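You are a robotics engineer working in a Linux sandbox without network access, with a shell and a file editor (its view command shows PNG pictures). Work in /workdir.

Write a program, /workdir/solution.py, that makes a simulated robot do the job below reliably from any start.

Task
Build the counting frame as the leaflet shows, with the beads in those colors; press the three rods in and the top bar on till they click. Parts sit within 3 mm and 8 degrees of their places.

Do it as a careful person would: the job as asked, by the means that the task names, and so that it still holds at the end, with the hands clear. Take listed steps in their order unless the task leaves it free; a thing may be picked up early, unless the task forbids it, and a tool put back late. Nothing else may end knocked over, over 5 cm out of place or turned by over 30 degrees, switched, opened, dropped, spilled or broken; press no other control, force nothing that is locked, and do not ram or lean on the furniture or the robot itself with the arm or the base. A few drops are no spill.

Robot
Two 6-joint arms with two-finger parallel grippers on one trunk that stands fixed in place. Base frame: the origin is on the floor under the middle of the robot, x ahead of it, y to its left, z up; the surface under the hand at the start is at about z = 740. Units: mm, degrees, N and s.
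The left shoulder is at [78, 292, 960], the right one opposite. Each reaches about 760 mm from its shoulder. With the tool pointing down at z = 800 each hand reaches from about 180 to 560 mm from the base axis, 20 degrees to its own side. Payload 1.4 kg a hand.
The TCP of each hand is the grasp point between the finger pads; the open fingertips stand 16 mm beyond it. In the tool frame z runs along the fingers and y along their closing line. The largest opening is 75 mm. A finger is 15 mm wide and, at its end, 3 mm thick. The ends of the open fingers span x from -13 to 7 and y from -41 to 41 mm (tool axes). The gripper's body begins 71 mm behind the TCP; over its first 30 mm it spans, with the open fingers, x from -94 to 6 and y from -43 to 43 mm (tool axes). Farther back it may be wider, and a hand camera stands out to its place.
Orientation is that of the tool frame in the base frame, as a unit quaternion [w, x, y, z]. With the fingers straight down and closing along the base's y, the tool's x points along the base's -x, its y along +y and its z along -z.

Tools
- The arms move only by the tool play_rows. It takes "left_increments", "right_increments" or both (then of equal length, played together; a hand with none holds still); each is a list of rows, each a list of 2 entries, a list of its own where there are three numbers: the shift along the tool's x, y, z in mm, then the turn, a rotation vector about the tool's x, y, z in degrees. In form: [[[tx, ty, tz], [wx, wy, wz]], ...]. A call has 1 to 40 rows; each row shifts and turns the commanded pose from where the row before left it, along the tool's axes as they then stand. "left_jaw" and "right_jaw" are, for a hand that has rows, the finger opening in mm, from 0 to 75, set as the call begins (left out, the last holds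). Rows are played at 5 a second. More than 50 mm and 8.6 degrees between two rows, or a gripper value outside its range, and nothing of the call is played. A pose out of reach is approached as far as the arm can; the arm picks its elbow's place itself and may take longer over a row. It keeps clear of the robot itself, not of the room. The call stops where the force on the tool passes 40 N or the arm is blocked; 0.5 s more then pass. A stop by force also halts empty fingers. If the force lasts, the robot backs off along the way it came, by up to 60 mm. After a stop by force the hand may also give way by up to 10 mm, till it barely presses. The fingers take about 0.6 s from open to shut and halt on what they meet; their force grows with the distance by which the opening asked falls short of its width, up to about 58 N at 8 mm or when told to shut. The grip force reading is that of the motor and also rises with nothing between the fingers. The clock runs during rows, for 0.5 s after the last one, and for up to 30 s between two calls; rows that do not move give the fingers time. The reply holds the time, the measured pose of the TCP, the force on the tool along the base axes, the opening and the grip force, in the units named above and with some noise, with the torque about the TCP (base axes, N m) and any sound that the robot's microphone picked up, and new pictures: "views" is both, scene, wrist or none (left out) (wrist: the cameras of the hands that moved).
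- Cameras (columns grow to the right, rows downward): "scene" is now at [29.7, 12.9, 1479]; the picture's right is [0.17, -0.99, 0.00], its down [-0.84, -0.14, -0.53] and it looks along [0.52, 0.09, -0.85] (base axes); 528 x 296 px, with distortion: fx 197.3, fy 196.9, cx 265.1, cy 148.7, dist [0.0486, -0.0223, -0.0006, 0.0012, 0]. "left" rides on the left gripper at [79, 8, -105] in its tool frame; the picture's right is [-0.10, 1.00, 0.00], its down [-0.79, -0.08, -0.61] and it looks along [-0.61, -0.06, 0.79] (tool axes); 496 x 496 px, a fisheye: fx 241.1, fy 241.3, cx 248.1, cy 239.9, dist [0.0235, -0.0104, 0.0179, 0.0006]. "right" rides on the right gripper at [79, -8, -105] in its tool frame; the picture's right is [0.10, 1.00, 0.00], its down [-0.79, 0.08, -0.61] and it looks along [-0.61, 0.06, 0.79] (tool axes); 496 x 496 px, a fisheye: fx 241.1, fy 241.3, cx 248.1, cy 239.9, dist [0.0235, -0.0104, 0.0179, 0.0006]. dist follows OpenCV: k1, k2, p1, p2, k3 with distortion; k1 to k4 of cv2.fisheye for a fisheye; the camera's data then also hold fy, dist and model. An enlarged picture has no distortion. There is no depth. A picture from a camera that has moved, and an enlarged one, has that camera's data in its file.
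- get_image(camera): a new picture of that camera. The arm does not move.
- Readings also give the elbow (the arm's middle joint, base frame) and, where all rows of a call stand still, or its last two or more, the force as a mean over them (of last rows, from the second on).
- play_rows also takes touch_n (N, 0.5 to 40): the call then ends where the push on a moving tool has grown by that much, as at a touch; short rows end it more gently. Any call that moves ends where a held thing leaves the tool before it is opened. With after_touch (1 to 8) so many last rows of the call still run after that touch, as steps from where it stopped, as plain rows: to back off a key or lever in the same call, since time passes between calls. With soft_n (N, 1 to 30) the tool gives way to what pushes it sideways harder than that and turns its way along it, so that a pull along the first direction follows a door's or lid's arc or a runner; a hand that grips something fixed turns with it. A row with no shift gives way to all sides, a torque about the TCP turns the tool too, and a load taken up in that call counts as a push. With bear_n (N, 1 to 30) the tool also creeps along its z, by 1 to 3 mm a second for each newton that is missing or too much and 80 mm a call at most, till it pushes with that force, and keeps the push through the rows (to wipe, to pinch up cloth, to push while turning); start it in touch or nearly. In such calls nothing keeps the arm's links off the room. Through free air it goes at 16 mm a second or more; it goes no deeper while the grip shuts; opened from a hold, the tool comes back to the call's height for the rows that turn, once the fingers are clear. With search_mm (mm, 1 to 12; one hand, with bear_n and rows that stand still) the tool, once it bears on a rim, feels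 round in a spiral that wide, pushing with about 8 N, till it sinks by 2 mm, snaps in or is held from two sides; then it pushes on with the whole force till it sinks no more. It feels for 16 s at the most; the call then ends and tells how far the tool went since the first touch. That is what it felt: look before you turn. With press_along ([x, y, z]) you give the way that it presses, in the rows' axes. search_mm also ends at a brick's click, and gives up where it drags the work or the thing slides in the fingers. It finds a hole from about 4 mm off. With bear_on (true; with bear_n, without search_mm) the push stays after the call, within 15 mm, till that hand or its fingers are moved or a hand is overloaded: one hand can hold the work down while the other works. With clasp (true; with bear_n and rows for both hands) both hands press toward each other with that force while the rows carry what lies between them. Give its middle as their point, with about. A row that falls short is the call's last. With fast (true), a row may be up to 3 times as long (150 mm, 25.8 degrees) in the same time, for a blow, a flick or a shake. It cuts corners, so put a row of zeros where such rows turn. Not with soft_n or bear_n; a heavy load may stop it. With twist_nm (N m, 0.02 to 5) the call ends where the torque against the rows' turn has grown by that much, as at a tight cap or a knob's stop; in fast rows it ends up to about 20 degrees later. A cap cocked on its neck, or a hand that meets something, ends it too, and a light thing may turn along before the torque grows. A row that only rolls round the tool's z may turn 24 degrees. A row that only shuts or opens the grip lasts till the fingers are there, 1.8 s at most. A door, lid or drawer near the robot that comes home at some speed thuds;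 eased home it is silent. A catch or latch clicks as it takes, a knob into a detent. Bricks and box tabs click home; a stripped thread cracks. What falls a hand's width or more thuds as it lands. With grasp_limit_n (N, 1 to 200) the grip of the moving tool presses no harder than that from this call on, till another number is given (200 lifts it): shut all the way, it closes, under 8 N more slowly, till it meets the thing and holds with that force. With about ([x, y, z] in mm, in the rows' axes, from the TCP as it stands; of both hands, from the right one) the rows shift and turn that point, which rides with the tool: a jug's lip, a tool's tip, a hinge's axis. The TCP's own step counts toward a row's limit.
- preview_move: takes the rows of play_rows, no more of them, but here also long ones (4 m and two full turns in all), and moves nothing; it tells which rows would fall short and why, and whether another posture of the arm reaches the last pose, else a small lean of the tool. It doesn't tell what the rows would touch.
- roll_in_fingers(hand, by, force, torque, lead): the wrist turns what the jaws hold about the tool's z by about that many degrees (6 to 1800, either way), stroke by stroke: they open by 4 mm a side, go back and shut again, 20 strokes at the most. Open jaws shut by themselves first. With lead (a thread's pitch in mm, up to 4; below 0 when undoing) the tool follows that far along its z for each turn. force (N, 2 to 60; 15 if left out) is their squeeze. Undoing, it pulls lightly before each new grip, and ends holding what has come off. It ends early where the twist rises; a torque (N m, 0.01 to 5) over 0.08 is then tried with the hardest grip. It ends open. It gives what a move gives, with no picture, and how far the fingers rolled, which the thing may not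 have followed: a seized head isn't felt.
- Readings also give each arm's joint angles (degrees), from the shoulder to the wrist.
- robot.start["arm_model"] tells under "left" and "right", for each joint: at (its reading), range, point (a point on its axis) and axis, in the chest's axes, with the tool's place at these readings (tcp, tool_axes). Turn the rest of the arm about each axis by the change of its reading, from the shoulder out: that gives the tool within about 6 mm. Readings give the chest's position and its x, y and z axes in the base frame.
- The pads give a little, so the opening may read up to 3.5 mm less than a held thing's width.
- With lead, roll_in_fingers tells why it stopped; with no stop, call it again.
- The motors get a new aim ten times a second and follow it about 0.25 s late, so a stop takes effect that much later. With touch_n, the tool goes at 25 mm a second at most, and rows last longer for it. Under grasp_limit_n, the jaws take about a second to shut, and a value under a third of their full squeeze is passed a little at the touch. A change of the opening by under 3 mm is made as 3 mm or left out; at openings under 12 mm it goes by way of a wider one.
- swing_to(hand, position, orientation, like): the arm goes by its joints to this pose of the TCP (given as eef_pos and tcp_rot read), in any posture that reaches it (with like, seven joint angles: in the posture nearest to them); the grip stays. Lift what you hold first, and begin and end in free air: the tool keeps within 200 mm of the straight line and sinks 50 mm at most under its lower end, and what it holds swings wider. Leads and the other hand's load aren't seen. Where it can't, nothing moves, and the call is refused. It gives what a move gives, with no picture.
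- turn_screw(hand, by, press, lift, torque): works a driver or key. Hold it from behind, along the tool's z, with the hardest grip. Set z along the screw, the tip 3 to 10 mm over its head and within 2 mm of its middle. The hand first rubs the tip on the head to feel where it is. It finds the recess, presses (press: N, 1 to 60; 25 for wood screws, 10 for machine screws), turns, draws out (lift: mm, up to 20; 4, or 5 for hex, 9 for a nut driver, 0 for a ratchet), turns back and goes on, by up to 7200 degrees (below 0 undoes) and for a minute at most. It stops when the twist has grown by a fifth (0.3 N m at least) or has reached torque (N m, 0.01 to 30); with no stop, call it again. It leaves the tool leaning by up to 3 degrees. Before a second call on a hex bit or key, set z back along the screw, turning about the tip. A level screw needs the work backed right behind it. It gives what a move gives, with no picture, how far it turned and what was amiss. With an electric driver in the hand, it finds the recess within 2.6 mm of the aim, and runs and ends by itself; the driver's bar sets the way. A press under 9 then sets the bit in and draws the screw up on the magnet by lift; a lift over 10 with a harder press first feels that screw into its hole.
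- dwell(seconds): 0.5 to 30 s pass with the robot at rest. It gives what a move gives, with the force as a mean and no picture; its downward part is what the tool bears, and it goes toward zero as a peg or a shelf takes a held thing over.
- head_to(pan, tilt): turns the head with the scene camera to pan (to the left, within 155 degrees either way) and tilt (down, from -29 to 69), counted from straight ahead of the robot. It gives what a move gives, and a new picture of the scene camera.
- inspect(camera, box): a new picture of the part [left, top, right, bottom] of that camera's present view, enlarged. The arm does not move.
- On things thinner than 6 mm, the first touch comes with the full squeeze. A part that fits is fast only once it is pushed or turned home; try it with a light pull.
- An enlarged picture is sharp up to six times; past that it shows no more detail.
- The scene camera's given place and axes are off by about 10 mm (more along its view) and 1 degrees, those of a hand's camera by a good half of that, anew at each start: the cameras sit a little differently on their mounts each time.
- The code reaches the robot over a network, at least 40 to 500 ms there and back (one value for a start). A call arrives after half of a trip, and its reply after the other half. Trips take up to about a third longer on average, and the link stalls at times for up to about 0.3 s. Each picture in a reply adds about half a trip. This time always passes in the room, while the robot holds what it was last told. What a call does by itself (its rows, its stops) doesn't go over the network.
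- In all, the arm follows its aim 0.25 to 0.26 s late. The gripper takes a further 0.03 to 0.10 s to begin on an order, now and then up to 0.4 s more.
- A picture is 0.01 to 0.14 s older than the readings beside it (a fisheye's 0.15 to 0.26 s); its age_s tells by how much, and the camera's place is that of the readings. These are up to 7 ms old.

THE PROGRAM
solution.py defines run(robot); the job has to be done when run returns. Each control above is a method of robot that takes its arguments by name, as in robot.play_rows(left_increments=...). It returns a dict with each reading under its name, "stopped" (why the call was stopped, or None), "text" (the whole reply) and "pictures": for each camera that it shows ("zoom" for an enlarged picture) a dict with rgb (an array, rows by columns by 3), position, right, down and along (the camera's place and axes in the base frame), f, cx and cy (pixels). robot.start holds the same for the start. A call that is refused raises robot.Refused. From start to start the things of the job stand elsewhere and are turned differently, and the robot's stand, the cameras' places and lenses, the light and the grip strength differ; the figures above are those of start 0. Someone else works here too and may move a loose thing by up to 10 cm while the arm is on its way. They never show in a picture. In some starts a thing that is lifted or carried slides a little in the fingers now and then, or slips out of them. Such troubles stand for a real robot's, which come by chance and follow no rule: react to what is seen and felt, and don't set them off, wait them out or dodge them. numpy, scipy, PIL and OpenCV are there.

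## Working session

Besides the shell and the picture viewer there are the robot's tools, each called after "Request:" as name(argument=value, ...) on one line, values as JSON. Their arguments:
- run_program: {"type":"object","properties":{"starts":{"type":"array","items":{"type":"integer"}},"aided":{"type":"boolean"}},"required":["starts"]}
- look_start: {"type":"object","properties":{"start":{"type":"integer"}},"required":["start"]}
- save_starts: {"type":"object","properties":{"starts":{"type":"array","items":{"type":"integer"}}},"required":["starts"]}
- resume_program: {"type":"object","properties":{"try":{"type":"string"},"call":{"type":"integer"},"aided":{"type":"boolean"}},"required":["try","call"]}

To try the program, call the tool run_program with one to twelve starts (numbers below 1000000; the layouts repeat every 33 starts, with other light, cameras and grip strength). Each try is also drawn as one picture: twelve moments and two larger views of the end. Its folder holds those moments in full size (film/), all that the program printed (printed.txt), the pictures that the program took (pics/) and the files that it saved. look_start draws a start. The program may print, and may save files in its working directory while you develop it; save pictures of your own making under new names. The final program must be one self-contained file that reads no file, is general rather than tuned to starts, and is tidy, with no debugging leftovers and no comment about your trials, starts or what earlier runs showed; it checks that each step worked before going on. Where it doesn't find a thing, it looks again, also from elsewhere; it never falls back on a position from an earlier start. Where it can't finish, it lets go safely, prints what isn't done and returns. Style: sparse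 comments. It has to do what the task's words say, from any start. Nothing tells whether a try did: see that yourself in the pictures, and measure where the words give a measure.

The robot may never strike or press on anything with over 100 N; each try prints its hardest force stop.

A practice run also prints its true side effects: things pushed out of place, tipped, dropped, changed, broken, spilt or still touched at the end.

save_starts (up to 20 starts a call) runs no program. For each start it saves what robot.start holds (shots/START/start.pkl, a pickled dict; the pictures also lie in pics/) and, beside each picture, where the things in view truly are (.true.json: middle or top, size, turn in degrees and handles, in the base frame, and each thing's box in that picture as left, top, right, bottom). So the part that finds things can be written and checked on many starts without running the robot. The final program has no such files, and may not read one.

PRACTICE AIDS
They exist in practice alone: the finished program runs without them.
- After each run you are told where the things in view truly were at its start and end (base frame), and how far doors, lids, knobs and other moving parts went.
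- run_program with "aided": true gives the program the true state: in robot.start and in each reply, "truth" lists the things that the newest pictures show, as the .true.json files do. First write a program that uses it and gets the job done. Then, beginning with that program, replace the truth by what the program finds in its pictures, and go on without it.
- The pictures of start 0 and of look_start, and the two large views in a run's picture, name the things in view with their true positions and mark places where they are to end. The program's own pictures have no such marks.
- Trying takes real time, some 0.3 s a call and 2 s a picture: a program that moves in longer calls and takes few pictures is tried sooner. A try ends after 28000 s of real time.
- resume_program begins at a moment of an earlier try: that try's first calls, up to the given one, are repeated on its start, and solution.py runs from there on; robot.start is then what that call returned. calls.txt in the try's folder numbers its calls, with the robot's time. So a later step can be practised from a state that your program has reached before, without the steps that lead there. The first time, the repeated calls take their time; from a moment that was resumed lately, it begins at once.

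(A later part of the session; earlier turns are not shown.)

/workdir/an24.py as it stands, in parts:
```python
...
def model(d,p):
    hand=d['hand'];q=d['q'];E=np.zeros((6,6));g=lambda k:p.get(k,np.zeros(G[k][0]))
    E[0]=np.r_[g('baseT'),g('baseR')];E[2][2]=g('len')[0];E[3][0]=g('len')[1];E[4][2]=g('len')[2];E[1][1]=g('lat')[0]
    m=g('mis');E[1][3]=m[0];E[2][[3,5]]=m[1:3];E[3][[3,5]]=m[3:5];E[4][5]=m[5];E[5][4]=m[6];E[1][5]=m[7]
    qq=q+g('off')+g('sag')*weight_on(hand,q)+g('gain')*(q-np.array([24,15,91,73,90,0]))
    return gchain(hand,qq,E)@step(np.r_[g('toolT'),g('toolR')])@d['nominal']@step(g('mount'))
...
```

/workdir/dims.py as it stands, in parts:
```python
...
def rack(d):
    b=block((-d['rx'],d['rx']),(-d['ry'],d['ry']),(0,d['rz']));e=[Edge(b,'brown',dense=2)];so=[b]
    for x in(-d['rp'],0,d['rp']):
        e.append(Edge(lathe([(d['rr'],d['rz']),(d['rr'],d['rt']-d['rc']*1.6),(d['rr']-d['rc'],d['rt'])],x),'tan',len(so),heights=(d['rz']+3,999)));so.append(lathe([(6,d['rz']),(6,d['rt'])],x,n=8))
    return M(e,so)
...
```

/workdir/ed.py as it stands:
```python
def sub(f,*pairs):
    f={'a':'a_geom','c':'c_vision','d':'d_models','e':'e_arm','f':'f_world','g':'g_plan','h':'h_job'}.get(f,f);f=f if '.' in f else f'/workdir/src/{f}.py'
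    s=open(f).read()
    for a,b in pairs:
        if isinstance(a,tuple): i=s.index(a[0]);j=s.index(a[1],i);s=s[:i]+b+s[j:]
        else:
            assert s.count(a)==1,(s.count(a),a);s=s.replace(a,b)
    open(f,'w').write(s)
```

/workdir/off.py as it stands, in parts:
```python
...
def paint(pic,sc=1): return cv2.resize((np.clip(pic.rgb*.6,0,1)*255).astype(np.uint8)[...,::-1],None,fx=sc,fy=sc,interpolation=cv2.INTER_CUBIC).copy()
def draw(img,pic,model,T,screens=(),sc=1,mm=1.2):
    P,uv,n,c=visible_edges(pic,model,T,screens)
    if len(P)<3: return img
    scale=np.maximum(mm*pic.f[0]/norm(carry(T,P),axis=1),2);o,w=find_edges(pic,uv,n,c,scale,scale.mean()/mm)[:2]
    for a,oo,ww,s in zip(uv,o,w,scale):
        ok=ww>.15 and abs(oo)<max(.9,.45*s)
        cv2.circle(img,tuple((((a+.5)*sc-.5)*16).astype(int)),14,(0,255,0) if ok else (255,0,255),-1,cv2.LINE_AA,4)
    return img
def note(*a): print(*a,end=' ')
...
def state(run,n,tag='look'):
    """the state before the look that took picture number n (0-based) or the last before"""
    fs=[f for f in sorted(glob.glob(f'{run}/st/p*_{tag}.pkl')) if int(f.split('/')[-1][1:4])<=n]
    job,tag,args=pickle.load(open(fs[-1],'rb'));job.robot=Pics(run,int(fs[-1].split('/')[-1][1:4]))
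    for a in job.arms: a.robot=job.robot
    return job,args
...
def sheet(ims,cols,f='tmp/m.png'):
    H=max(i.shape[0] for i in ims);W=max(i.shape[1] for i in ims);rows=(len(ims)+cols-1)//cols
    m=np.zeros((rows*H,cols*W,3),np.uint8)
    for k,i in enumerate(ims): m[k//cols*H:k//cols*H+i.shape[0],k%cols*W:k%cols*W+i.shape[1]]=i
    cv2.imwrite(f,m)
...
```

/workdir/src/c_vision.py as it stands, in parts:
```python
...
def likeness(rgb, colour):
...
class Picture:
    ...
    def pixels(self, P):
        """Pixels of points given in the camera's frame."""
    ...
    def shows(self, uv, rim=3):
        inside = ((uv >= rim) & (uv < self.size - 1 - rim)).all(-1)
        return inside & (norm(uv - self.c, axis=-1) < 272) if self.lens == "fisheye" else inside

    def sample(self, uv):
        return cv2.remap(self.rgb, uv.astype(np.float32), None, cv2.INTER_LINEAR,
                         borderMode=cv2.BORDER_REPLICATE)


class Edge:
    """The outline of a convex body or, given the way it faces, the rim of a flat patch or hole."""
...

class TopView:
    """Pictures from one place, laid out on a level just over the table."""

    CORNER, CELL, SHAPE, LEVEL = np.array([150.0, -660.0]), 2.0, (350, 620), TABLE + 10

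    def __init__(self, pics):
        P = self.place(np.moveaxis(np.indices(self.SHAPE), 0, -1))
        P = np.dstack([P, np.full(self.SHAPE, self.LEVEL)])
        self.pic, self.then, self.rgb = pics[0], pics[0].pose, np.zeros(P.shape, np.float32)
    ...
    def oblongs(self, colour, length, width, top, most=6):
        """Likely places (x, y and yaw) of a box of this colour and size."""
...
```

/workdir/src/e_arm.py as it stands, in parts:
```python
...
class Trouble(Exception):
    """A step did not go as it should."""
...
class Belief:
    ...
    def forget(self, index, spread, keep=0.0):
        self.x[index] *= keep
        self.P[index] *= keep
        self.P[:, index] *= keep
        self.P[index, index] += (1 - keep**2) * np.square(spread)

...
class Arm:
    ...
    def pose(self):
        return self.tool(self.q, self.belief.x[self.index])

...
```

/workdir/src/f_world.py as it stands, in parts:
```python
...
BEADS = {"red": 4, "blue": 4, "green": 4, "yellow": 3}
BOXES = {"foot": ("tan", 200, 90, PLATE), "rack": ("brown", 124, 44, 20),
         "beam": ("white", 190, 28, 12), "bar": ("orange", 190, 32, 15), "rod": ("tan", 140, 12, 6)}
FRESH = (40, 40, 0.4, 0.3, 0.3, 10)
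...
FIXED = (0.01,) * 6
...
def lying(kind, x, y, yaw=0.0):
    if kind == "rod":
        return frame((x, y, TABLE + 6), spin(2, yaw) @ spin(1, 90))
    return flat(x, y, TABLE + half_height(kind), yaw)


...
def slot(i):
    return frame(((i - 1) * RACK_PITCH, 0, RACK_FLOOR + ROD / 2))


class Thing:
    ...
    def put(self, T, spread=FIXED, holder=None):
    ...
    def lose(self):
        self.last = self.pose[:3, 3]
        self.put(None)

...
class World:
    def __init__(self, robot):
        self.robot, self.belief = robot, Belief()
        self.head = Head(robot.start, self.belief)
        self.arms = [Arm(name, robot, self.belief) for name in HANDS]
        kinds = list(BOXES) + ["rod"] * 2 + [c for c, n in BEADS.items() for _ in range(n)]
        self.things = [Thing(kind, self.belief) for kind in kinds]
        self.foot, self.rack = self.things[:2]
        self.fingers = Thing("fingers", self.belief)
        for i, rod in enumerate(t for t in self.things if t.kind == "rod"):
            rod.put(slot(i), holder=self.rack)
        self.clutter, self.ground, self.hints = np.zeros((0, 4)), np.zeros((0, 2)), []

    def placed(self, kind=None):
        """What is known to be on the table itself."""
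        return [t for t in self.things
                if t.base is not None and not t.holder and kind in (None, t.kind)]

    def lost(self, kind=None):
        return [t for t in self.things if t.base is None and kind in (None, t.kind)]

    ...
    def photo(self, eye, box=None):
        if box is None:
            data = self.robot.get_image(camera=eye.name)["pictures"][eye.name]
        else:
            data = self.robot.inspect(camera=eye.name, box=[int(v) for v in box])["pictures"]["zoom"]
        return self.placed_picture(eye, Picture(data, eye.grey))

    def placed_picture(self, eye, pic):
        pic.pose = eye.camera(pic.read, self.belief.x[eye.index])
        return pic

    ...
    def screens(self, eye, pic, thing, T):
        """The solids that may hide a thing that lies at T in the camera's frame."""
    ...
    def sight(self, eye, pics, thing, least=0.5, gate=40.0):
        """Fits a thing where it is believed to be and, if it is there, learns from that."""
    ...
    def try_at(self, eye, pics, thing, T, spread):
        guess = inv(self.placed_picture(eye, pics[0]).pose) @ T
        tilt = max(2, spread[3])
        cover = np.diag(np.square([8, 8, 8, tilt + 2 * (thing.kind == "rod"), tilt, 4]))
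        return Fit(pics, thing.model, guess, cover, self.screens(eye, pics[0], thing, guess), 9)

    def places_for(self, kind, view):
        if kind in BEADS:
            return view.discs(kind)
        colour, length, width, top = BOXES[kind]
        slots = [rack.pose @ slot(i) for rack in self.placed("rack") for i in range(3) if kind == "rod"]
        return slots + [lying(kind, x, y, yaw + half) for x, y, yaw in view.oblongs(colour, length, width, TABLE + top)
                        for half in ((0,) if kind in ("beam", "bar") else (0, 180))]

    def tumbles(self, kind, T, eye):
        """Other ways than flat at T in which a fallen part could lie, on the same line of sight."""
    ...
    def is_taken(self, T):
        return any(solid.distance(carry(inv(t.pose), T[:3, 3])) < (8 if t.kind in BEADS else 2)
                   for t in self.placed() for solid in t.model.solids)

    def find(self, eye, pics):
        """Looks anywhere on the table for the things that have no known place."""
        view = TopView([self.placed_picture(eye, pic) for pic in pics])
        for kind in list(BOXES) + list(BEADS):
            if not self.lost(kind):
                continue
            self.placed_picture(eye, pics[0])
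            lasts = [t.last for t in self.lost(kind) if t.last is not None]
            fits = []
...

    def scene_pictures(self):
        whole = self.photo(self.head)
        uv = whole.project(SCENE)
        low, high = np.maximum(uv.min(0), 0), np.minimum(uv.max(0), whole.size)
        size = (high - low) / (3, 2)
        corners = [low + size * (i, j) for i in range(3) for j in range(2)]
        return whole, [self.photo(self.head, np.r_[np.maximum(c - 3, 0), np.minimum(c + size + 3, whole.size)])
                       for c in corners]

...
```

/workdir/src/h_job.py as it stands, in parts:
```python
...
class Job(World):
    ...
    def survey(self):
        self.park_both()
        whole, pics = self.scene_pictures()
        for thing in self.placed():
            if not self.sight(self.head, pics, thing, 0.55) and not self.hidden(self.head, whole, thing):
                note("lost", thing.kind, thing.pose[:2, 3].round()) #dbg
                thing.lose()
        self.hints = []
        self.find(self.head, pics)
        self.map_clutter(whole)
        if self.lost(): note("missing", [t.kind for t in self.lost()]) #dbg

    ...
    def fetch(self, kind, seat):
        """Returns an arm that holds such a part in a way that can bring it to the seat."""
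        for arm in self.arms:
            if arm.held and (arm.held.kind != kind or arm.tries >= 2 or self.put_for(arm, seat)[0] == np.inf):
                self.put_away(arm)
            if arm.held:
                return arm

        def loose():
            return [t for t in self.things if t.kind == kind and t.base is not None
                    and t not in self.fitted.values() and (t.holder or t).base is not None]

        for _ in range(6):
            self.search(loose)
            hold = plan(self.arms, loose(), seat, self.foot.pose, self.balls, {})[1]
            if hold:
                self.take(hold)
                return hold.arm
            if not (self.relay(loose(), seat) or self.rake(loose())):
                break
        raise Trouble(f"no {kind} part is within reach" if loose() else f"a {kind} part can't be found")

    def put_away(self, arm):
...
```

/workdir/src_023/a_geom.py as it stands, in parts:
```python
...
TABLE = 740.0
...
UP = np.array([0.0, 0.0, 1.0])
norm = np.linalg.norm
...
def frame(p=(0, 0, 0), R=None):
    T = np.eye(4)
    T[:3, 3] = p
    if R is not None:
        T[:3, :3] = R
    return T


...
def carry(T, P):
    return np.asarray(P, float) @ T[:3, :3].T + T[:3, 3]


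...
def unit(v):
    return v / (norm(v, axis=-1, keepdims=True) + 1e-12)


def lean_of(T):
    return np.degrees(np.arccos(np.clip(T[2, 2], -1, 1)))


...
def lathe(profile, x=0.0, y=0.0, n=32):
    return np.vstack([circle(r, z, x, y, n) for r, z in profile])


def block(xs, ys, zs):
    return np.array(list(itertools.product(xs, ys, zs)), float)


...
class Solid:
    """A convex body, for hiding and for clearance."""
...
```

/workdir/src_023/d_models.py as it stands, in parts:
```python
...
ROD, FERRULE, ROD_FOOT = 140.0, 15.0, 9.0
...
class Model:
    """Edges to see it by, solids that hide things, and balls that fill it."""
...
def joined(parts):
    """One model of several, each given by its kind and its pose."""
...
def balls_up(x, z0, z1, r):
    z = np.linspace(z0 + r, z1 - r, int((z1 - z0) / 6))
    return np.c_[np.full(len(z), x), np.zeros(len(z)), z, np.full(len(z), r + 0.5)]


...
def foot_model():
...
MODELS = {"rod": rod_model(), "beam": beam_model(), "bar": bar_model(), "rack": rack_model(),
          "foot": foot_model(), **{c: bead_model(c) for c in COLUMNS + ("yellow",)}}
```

```bash
cd /workdir && cat > v3.py <<'E'
# v3.py kind run:n ... : best candidates of a find, cropped
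exec(open('off.py').read())
kind=sys.argv[1];ims=[]
for a in sys.argv[2:]:
    run,n=a.split(':');job,(eye,k)=state('runs/'+run,int(n),'find')
    for t in job.things:
        if t.kind in MODELS: t.model=joined([(t.kind,np.eye(4))]+[(p.kind,p.base) for p in t.parts])
    pics=[job.photo(eye) for _ in range(k)];view=TopView(pics);th=job.lost(kind)[0];fits=[]
    for T in job.places_for(kind,view):
        ways=[(T,FRESH)]+(job.tumbles(kind,T,pics[0].pose[:3,3]) if k<3 else [])
        if not job.is_taken(T): fits+=[(job.try_at(eye,pics,th,W,s),W,i) for i,(W,s) in enumerate(ways)]
    fits.sort(key=lambda f:-(f[0].share-.06*(f[2]>0))*f[0].count**.3)
    print(a,[(W[:2,3].round(),i,round(f.share,2),f.count) for f,W,i in fits[:4]])
    f,W,i=fits[0];pic=min(pics,key=lambda p:norm(p.pixels(f.pose[:3,3])-p.size/2))
    img=draw(paint(pic,2),pic,th.model,f.pose,job.screens(eye,pic,th,f.pose),2);c=(pic.pixels(f.pose[:3,3])*2).astype(int)
    ims.append(np.pad(img,((200,200),(200,200),(0,0)))[c[1]:c[1]+400,c[0]:c[0]+400])
sheet(ims,3)
E
python v3.py rod 024_start7:43 024_start7:50 024_start7:55 024_start7:61 024_start17:45 024_start17:52 024_start19:35 024_start18:59 024_start10:59 | sed 's/array//g;s/np.float64//g'
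```

```text
024_start7:43 [(([473., -11.]), 0, (0.52), 44), (([405., 355.]), 0, (0.56), 33), (([341., 419.]), 0, (0.52), 27), (([405., 355.]), 0, (0.47), 33)]
024_start7:50 [(([478., -14.]), 1, (0.89), 68), (([481., -17.]), 0, (0.84), 65), (([478., -14.]), 1, (0.87), 69), (([474., -10.]), 3, (0.81), 66)]
024_start7:55 [(([429.,  13.]), 0, (0.61), 60), (([429.,  13.]), 0, (0.56), 54), (([405., 355.]), 0, (0.56), 33), (([341., 419.]), 0, (0.51), 28)]
024_start7:61 [(([434.,  15.]), 0, (0.53), 44), (([423.,   6.]), 4, (0.57), 46), (([425.,   8.]), 2, (0.55), 45), (([430.,  12.]), 1, (0.54), 44)]
024_start17:45 [(([510., 504.]), 0, (0.57), 29), (([474., -31.]), 0, (0.49), 40), (([474., -31.]), 0, (0.43), 35), (([510., 504.]), 0, (0.44), 30)]
024_start17:52 [(([473., -33.]), 0, (0.59), 55), (([470., -30.]), 1, (0.53), 51), (([466., -26.]), 2, (0.44), 44), (([473., -33.]), 0, (0.38), 36)]
024_start19:35 [(([502.,   1.]), 0, (0.87), 61), (([502.,   1.]), 0, (0.44), 54), (([341., 472.]), 0, (0.46), 25), (([341., 472.]), 0, (0.46), 24)]
024_start18:59 [(([ 683., -104.]), 0, (0.59), 39), (([405., 552.]), 0, (0.56), 28), (([ 683., -104.]), 0, (0.5), 33), (([405., 552.]), 0, (0.49), 28)]
024_start10:59 [(([401., -31.]), 0, (0.67), 65), (([349., -43.]), 0, (0.63), 52), (([ 747., -248.]), 0, (0.52), 68), (([ 747., -248.]), 0, (0.47), 50)]
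```

View /workdir/tmp/m.png

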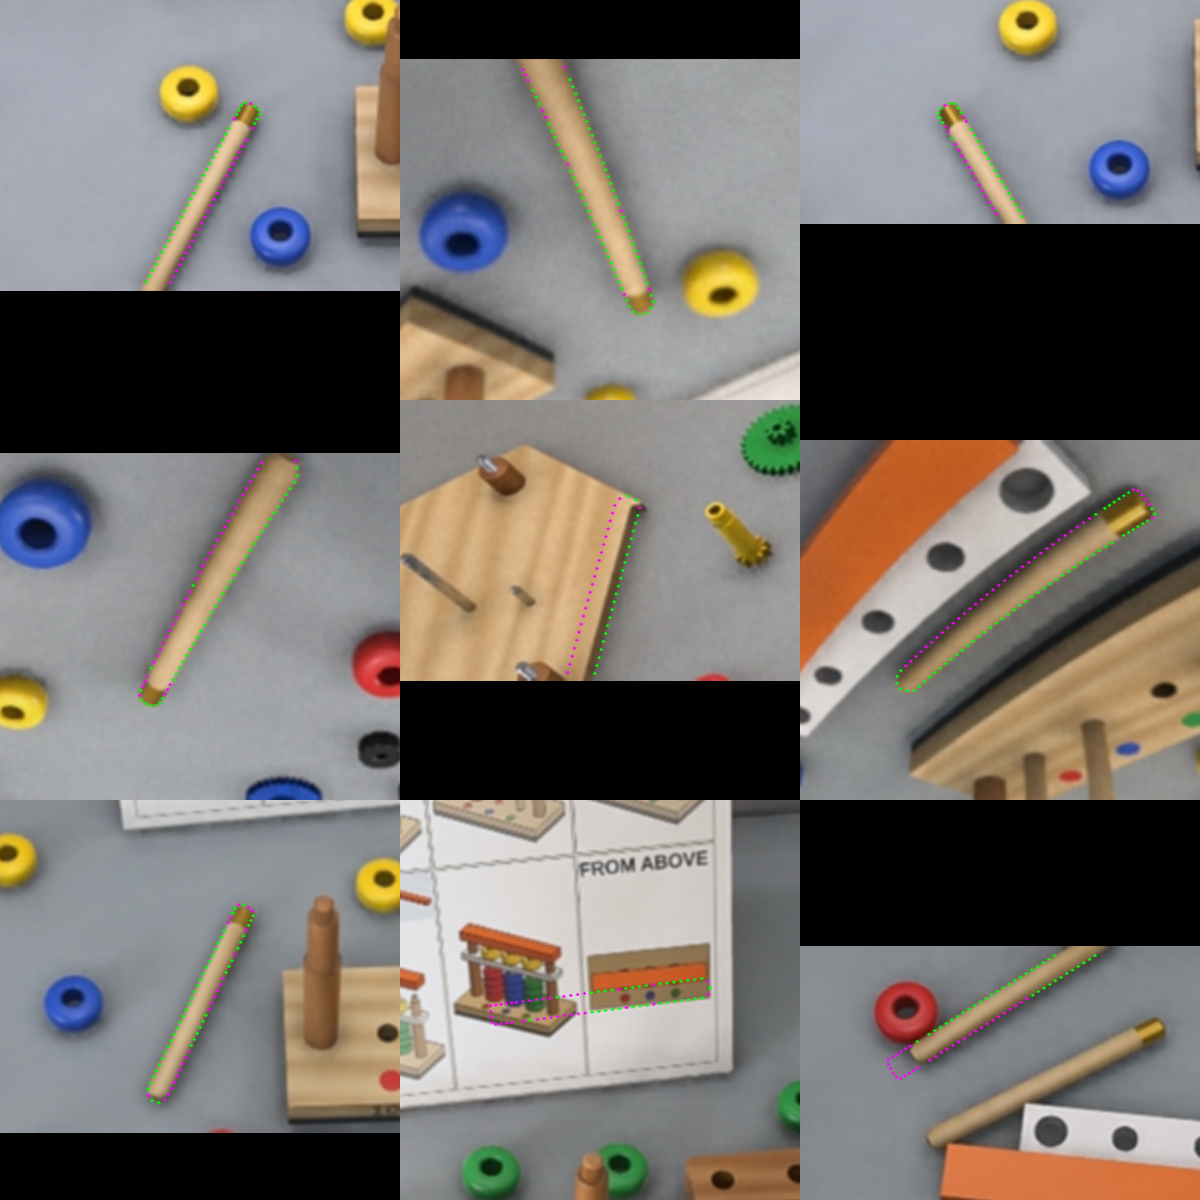

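```bash
cd /workdir && cat > /tmp/e.py <<'E'
from ed import sub
sub('c',('prior[6, 6] = 1 / 0.25**2','prior[6, 6] = 1 / (1.0 if model is MODELS["rod"] else 0.25) ** 2'),
('unit(eye - self.centre) @ self.facing < 0.15:','unit(eye - self.centre) @ self.facing < (0.15 if self.hole else 0.04):'))
sub('f',('"rod": ("tan", 140, 12, 6)','"rod": ("tan", ROD - FERRULE, 11, 6)'),
(('        slots = [rack.pose','    def tumbles('),'''        places = [lying(kind, x, y, yaw + half) for x, y, yaw in view.oblongs(colour, length, width, TABLE + top)
                  for half in ((0,) if kind in ("beam", "bar") else (0, 180))]
        if kind != "rod":
            return places
        return ([T @ frame(-UP * FERRULE / 2) for T in places]
                + [rack.pose @ slot(i) for rack in self.placed("rack") for i in range(3)])

'''))
E
PYTHONPATH=. python /tmp/e.py; sed -i 's/if t.kind in MODELS: t.model=joined(\[(t.kind,np.eye(4))\]+\[(p.kind,p.base) for p in t.parts\])/t.model=joined([(t.kind,np.eye(4))]+[(p.kind,p.base) for p in t.parts]) if t.parts else MODELS[t.kind]/' v3.py;  python v3.py rod 024_start7:43 024_start7:50 024_start7:55 024_start7:61 024_start17:45 024_start17:52 024_start19:49 024_start18:77 024_start10:59 | sed 's/array//g;s/np.float64//g'
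```

```text
024_start7:43 [(([472., -11.]), 0, (0.64), 70), (([459.,  -3.]), 0, (0.63), 70), (([ 731., -380.]), 0, (0.51), 61), (([ 731., -365.]), 0, (0.43), 61)]
024_start7:50 [(([471.,  -9.]), 0, (0.93), 71), (([464.,  -3.]), 2, (0.97), 75), (([468.,  -7.]), 1, (0.97), 74), (([464.,  -3.]), 3, (0.95), 73)]
024_start7:55 [(([432.,  16.]), 0, (0.75), 74), (([418.,  10.]), 0, (0.73), 69), (([ 731., -380.]), 0, (0.52), 64), (([ 731., -365.]), 0, (0.5), 61)]
024_start7:61 [(([436.,  18.]), 0, (0.77), 64), (([423.,  12.]), 0, (0.76), 57), (([433.,  15.]), 1, (0.73), 61), (([420.,   9.]), 1, (0.68), 55)]
024_start17:45 [(([474., -28.]), 0, (0.53), 43), (([ 803., -189.]), 0, (0.48), 35), (([473., -43.]), 0, (0.45), 36), (([ 804., -203.]), 0, (0.42), 33)]
024_start17:52 [(([474., -34.]), 0, (0.59), 55), (([471., -31.]), 1, (0.59), 56), (([466., -26.]), 2, (0.5), 50), (([466., -27.]), 3, (0.48), 49)]
024_start19:49 [(([647., 517.]), 4, (0.63), 22), (([660., 518.]), 2, (0.63), 21), (([750., 455.]), 0, (0.55), 12), (([677., 454.]), 5, (0.56), 16)]
024_start18:77 [(([544.,  42.]), 1, (0.8), 43), (([542.,  30.]), 2, (0.78), 40), (([545.,  49.]), 0, (0.7), 43), (([542.,  32.]), 3, (0.7), 40)]
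024_start10:59 [(([352., -50.]), 0, (0.8), 74), (([409., -42.]), 0, (0.77), 75), (([346., -36.]), 0, (0.76), 65), (([401., -29.]), 0, (0.68), 68)]
```

View /workdir/tmp/m.png

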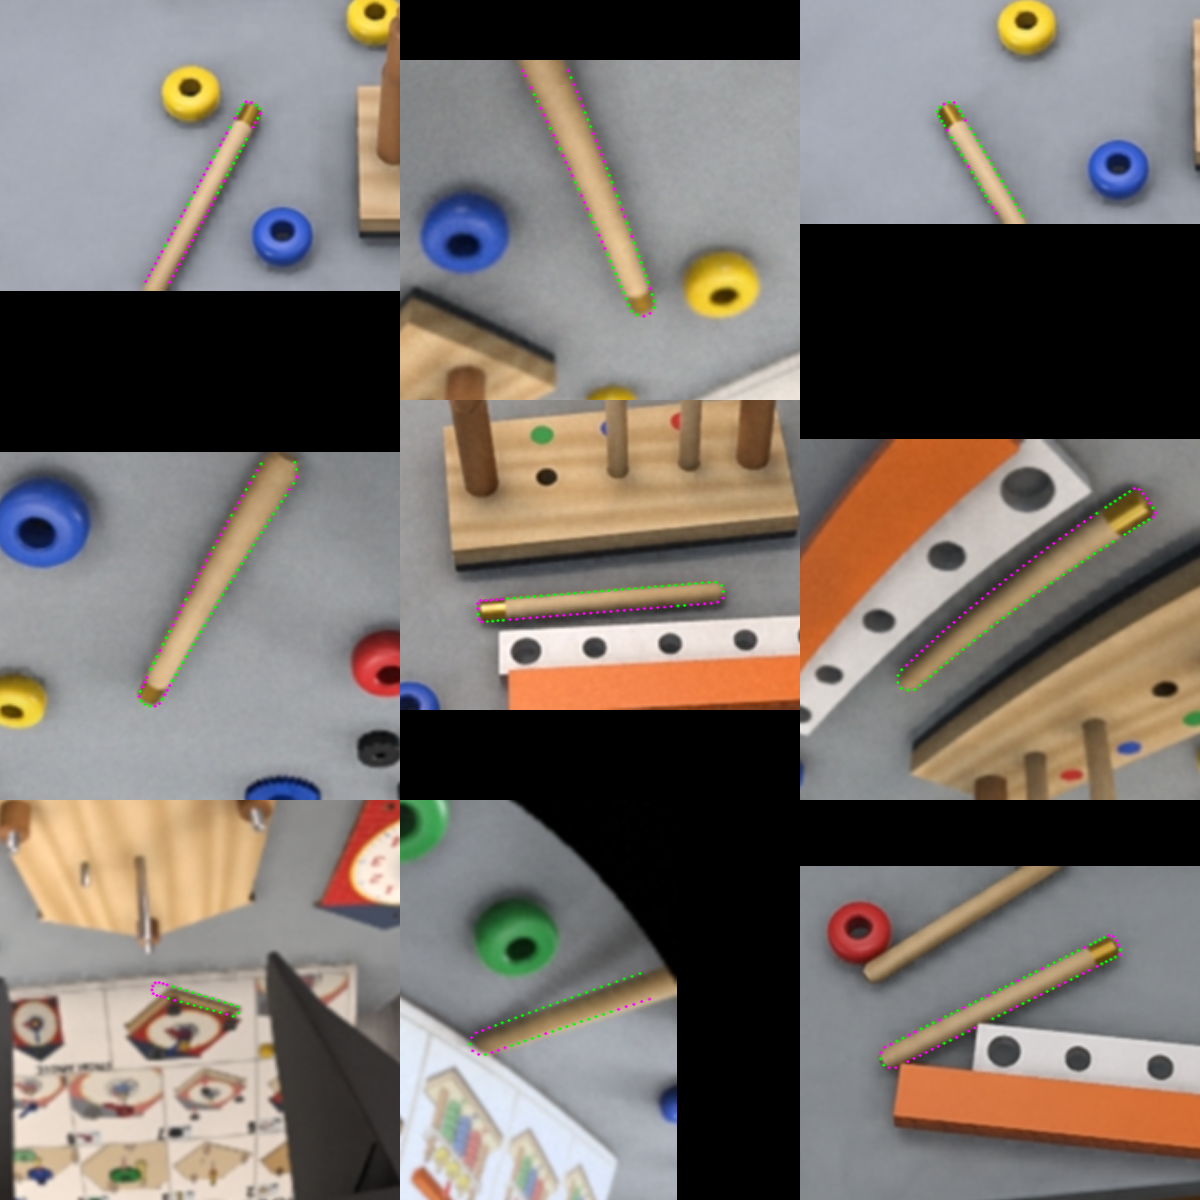

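```bash
cd /workdir && cat > /tmp/e.py <<'E'
from ed import sub
sub('c',('prior[6, 6] = 1 / (1.0 if model is MODELS["rod"] else 0.25) ** 2','prior[6, 6] = 1 / model.blur**2'),
('''    "white": (0, 360''','''    "warm": (22, 62, 0.17, 2, 0.08),
    "white": (0, 360'''),
('''        score[k] = strength[k]''','''        if colour == "warm":
            tint = rgb[k] / (rgb[k].mean(2, keepdims=True) + 0.05)
            strength[k] = 2 * norm(np.roll(tint, half, 1) - np.roll(tint, -half, 1), axis=2)
        score[k] = strength[k]'''),
('''    def discs(self''','''    def amount(self, colour, P):
        """How much of this colour shows at these points."""
        eye = self.pic.pose[:3, 3]
        rays = (P - eye) @ self.pic.pose[:3, :3] @ self.then[:3, :3].T
        xy = self.then[:2, 3] + rays[:, :2] * (self.LEVEL - self.then[2, 3]) / rays[:, 2:]
        i, j = np.clip((xy - self.CORNER) / self.CELL + 0.5, 0, np.subtract(self.SHAPE, 1)).astype(int).T
        return likeness(self.rgb[None, i, j], colour).mean()

    def discs(self'''))
sub('d',('def __init__(self, edges, solids, balls=()):\n        self.edges, self.solids = edges, [Solid(s) for s in solids]',
 'def __init__(self, edges, solids, balls=(), blur=0.25):\n        self.edges, self.solids, self.blur = edges, [Solid(s) for s in solids], blur'),
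(('def rod_model():','def beam_model'),'''def rod_model(wood="tan", metal="brass", blur=0.25):
    h = ROD / 2
    profile, joint = [(6, -h), (6, h - 4), (3.5, h)], FERRULE - h
    edges = [Edge(lathe(profile), wood, heights=(joint + 1, h + 1), dense=1.5),
             Edge(lathe([(6, -h), (6, joint)]), metal, heights=(-h - 1, joint - 0.5), dense=2)]
    return Model(edges, [lathe(profile, n=8)], [balls_up(0, -h, h, 6)], blur)


'''),
('''          "foot": foot_model(), **''','''          "foot": foot_model(), "loose rod": rod_model("warm", "warm", 0.8),
          **'''))
sub('f',(('        return ([T @ frame(-UP * FERRULE','    def tumbles('),'''        ends = block((-3, 0, 3), (-3, 0, 3), np.arange(3, FERRULE, 3) - ROD / 2)
        places = [T @ frame(-UP * FERRULE / 2) for T in places]
        brass = [view.amount("brass", carry(T, ends)) + view.amount("warm", carry(T, ends)) / 3 for T in places]
        return ([T for i, T in enumerate(places) if brass[i] > brass[i ^ 1] + 0.1]
                + [rack.pose @ slot(i) for rack in self.placed("rack") for i in range(3)])

'''),
('''        self.belief.forget(self.index, FIXED)
''','''        if self.kind == "rod":
            self.model = MODELS["rod" if holder else "loose rod"]
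        self.belief.forget(self.index, FIXED)
'''))
E
PYTHONPATH=. python /tmp/e.py; sed -i 's/else MODELS\[t.kind\]/else MODELS["loose rod" if t.kind=="rod" and not t.holder else t.kind]/; s/    f,W,i=fits\[0\]/    if not fits: continue\n    f,W,i=fits[0]/' v3.py;  python v3.py rod 024_start7:43 024_start7:50 024_start7:55 024_start7:61 024_start17:45 024_start17:52 024_start19:35 024_start18:71 024_start10:59 | sed 's/array//g;s/np.float64//g'
```

```text
024_start7:43 [(([472., -11.]), 0, (0.76), 77), (([495., -24.]), 0, (0.46), 59), (([ 523., -440.]), 0, (0.05), 2), (([ 523., -352.]), 0, (0.03), 2)]
024_start7:50 [(([ 523., -352.]), 0, (1.0), 13), (([ 502., -288.]), 2, (1.0), 14), (([ 485., -234.]), 5, (1.0), 13), (([ 504., -293.]), 3, (0.96), 15)]
024_start7:55 [(([432.,  16.]), 0, (0.8), 85), (([459.,  26.]), 0, (0.35), 66), (([ 523., -396.]), 0, (0.08), 3), (([ 523., -440.]), 0, (0.05), 2)]
024_start7:61 [(([436.,  18.]), 0, (0.96), 79), (([433.,  15.]), 1, (0.98), 81), (([425.,   9.]), 4, (0.6), 74), (([428.,  11.]), 3, (0.53), 74)]
024_start17:45 [(([474., -28.]), 0, (0.9), 76), (([509., 504.]), 0, (0.71), 34), (([446., 568.]), 0, (0.76), 23), (([473., -72.]), 0, (0.34), 54)]
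024_start17:52 [(([474., -34.]), 0, (0.91), 85), (([471., -31.]), 1, (0.9), 85), (([463., -24.]), 4, (0.7), 79), (([466., -27.]), 3, (0.66), 81)]
024_start19:35 [(([508.,  -2.]), 0, (0.76), 61), (([188.,   9.]), 0, (0.48), 52), (([472.,  18.]), 0, (0.3), 52), (([ 524., -301.]), 0, (0.05), 4)]
024_start18:71 [(([405., 552.]), 0, (0.71), 35), (([ 682., -100.]), 0, (0.58), 36), (([ 479., -132.]), 0, (0.29), 51), (([ 524., -240.]), 0, (0.07), 6)]
024_start10:59 [(([409., -42.]), 0, (0.9), 92), (([352., -50.]), 0, (0.84), 69), (([ 787., -261.]), 0, (0.73), 69), (([389.,  -5.]), 0, (0.52), 69)]
```

```bash
cd /workdir && cat > /tmp/e.py <<'E'
from ed import sub
sub('c',(('    def amount(','    def discs('),''),
('''class TopView:''','''def shows_ferrule(pics, T):
    """Whether the lower end of a rod at T (camera frame) is of a deeper colour than its wood."""
    P = carry(T, block((-2, 2), (-2, 2), np.array([5, 8, 11, 25, 30, 35]) - ROD / 2))
    for pic in pics:
        if pic.shows(pic.pixels(P)).all():
            s = cv2.cvtColor(pic.sample(pic.pixels(P).reshape(4, 6, 2)), cv2.COLOR_RGB2HSV)[..., 1]
            return s[:, :3].mean() > s[:, 3:].mean() + 0.12
    return False


class TopView:'''))
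sub('f',(('        ends = block((-3, 0, 3)','    def tumbles('),'''        return ([T @ frame(-UP * z) for T in places for z in (0, 10)]
                + [rack.pose @ slot(i) for rack in self.placed("rack") for i in range(3)])

'''),
(('    def find(self','    def scene_pictures'),'''    def candidates(self, eye, pics, view, kind):
        """Poses that a lost part may have, best first, with their spread, match, and whether it is sure."""
        lasts = [t.last for t in self.lost(kind) if t.last is not None]
        found = []
        for place in self.places_for(kind, view):
            far = min([norm(place[:2, 3] - p[:2]) for p in lasts], default=0)
            doubted = eye is self.head and any(norm(place[:2, 3] - p[:2]) < 25 for p in self.doubted)
            ways = [(place, FRESH)]
            if lasts and far < 300 and eye is not self.head and kind not in ("foot", "rack"):
                ways += self.tumbles(kind, place, pics[0].pose[:3, 3])
            for T, spread in ways:
                fit = self.try_at(eye, pics, self.lost(kind)[0], T, spread)
                share = fit.share - (T is not place) * (0.06 + abs((pics[0].pose @ fit.pose - T)[2, 3]) / 200)
                sure = (share > 0.74 and fit.count >= (18 if kind in BEADS else 40) and not doubted
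                        and (kind != "rod" or lean_of(T) < 20 or shows_ferrule(pics, fit.pose)))
                if share > 0.4:
                    found.append((T, spread, share * fit.count**0.3 - max(0, far - 120) / 500, sure))
        return sorted(found, key=lambda candidate: -candidate[2])

    def find(self, eye, pics):
        """Looks anywhere on the table for the things that have no known place."""
        view = TopView([self.placed_picture(eye, pic) for pic in pics])
        for kind in filter(self.lost, [*BOXES, *BEADS]):
            self.placed_picture(eye, pics[0])
            for T, spread, match, sure in self.candidates(eye, pics, view, kind):
                if self.is_taken(T) or not self.lost(kind):
                    continue
                thing = min(self.lost(kind), key=lambda t: 200 if t.last is None else norm(t.last[:2] - T[:2, 3]))
                if sure:
                    thing.put(T, spread)
                    if self.sight(eye, pics, thing, 0.6):
                        if thing.last is not None: note("found", kind, thing.pose[:3, 3].round(), round(lean_of(thing.pose))) #dbg
                        continue
                    thing.put(None)
                if eye is self.head and all(norm(T[:3, 3] - hint[2]) > 30 for hint in self.hints):
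                    self.hints.append((match, kind, T[:3, 3]))

    def doubt(self, thing):
        """Gives up a thing's place; only a hand's camera may find a part there again."""
        thing.lose()
        self.doubted.append(thing.last)

'''),
('self.clutter, self.ground, self.hints = np.zeros((0, 4)), np.zeros((0, 2)), []','self.clutter, self.ground, self.hints, self.doubted = np.zeros((0, 4)), np.zeros((0, 2)), [], []'))
sub('h',('''                thing.lose()
                self.find(arm, self.pics)''','''                self.doubt(thing)
                self.find(arm, self.pics)'''),
('''        raise Trouble(f"no {kind} part is within reach" if loose() else f"a {kind} part can't be found")
''','''        if not loose():
            raise Trouble(f"a {kind} part can't be found")
        for thing in loose():
            self.doubt(thing)
        raise Trouble(f"no {kind} part is within reach")
'''))
E
PYTHONPATH=. python /tmp/e.py; cat > v3.py <<'E'
# v3.py kind run:n ... : best candidates of a find, cropped
exec(open('off.py').read())
kind=sys.argv[1];ims=[]
for a in sys.argv[2:]:
    run,n=a.split(':');job,(eye,k)=state('runs/'+run,int(n),'find');job.doubted=[]
    for t in job.things:
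        t.model=joined([(t.kind,np.eye(4))]+[(p.kind,p.base) for p in t.parts]) if t.parts else MODELS["loose rod" if t.kind=="rod" and not t.holder else t.kind]
    pics=[job.photo(eye) for _ in range(k)];view=TopView(pics);th=job.lost(kind)[0];t0=time.process_time()
    C=[c for c in job.candidates(eye,pics,view,kind) if not job.is_taken(c[0])]
    print(a,round(time.process_time()-t0,1),*[f"{T[:3,3].round()} {m:.2f} {int(s)};" for T,_,m,s in C[:5]])
    if not C: continue
    f=job.try_at(eye,pics,th,*C[0][:2]);pic=min(pics,key=lambda p:norm(p.pixels(f.pose[:3,3])-p.size/2))
    img=draw(paint(pic,2),pic,th.model,f.pose,job.screens(eye,pic,th,f.pose),2);c=(pic.pixels(f.pose[:3,3])*2).astype(int)
    ims.append(np.pad(img,((200,200),(200,200),(0,0)))[c[1]:c[1]+400,c[0]:c[0]+400])
sheet(ims,3)
E
python v3.py rod 024_start7:43 024_start7:50 024_start7:55 024_start7:61 024_start17:45 024_start17:52 024_start19:35 024_start18:71 024_start18:77 024_start10:59 024_start10:35 024_start2:24
```

```text
024_start7:43 1.1 [474. -12. 746.] 2.76 1; [465.  -7. 746.] 2.14 0; [465.  -7. 746.] 2.05 0; [457.  -2. 746.] 1.85 0; [493. -22. 746.] 1.64 0;
024_start7:50 1.2 [466.  -5. 751.] 3.23 0; [462.  -2. 758.] 3.21 0; [474. -10. 751.] 3.19 0; [474. -10. 751.] 3.15 0; [469.  -8. 746.] 3.13 0;
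024_start7:55 1.0 [434.  17. 746.] 3.59 1; [425.  13. 746.] 3.02 0; [425.  13. 746.] 2.90 1; [416.   9. 746.] 2.20 0; [475.  33. 746.] 1.37 0;
024_start7:61 1.4 [429.  15. 746.] 3.65 0; [420.  11. 746.] 3.38 0; [426.  12. 751.] 3.32 0; [435.  16. 751.] 3.30 0; [413.   4. 759.] 3.26 0;
024_start17:45 1.1 [474. -35. 746.] 3.62 1; [474. -35. 746.] 3.50 0; [474. -25. 746.] 2.05 0; [473. -45. 746.] 2.01 0; [474. -79. 746.] 1.82 0;
024_start17:52 1.1 [473. -42. 746.] 3.47 1; [474. -32. 746.] 3.47 1; [470. -38. 751.] 3.32 0; [470. -38. 751.] 3.18 1; [471. -29. 751.] 3.15 1;
024_start19:35 1.1 [502.   1. 746.] 2.61 1; [502.   1. 746.] 2.06 0; [510.  -4. 746.] 1.60 0; [188.  45. 746.] 1.38 0; [188.  11. 746.] 1.33 0;
024_start18:71 0.9 [682. -98. 746.] 1.86 0; [ 683. -108.  746.] 1.34 0; [ 719. -166.  746.] 1.27 0; [ 684. -118.  746.] 1.15 0; [407. 552. 746.] 1.09 0;
024_start18:77 1.6 [542.  49. 746.] 2.90 0; [540.  31. 759.] 2.78 0; [541.  42. 751.] 2.72 0; [539.  26. 763.] 2.69 0; [540.  33. 758.] 2.29 0;
024_start10:59 1.0 [405. -35. 746.] 3.65 0; [405. -35. 746.] 3.51 1; [410. -44. 746.] 3.48 1; [349. -43. 746.] 3.15 0; [352. -52. 746.] 3.00 1;
024_start10:35 0.9 [385. -47. 746.] 3.48 0; [390. -56. 746.] 3.13 1; [380. -39. 746.] 2.46 0; [385. -47. 746.] 2.41 0; [ 788. -258.  746.] 1.75 0;
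024_start2:24 0.9 [ 317. -276.  746.] 3.87 0; [ 317. -276.  746.] 3.71 1; [ 327. -275.  746.] 3.68 1; [ 357. -272.  746.] 2.00 0; [ 307. -278.  746.] 1.87 0;
```

```bash
cd /workdir && ls && cat build.sh && wc -l src/*
```

```text
__pycache__
an1.py
an10.py
an11.py
an12.py
an13.py
an14.py
an15.py
an16.py
an17.py
an18.py
an2.py
an20.py
an21.py
an22.py
an23.py
an24.py
an25.py
an26.py
an27.py
an28.py
an29.py
an3.py
an30.py
an31.py
an32.py
an4.py
an40.py
an41.py
an42.py
an43.py
an44.py
an5.py
an50.py
an6.py
an7.py
an8.py
an9.py
b2.py
bench.py
build.sh
cal.py
cmds.py
dev.py
dims.py
dims2.py
drop.py
e1.py
e10.py
e2.py
e3.py
e4.py
e5.py
e6.py
e7.py
e8.py
e9.py
ed.py
exp_cal.py
explib.py
fing.py
fr.py
kin.py
kin0.py
lg.py
mk.sh
mont.py
off.py
pics
pl.py
pl2.py
rep.py
runs
shots
solution.py
src
src_018
src_023
start0
sv.py
t1.py
t2.py
t3.py
t4.py
t5.py
t6.py
t7.py
tmp
tr.py
v.py
v2.py
v3.py
xl.py
#!/bin/bash
# build.sh [extra files] -> solution.py ; build.sh final -> without #dbg lines
cd /workdir
if [ "$1" = final ]; then cat src/*.py | grep -v '#dbg$' > solution.py; else cat src/*.py "$@" > solution.py; fi
python -m py_compile solution.py
  136 src/a_geom.py
  300 src/c_vision.py
  136 src/d_models.py
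  273 src/e_arm.py
  363 src/f_world.py
  383 src/g_plan.py
  555 src/h_job.py
 2146 total
```

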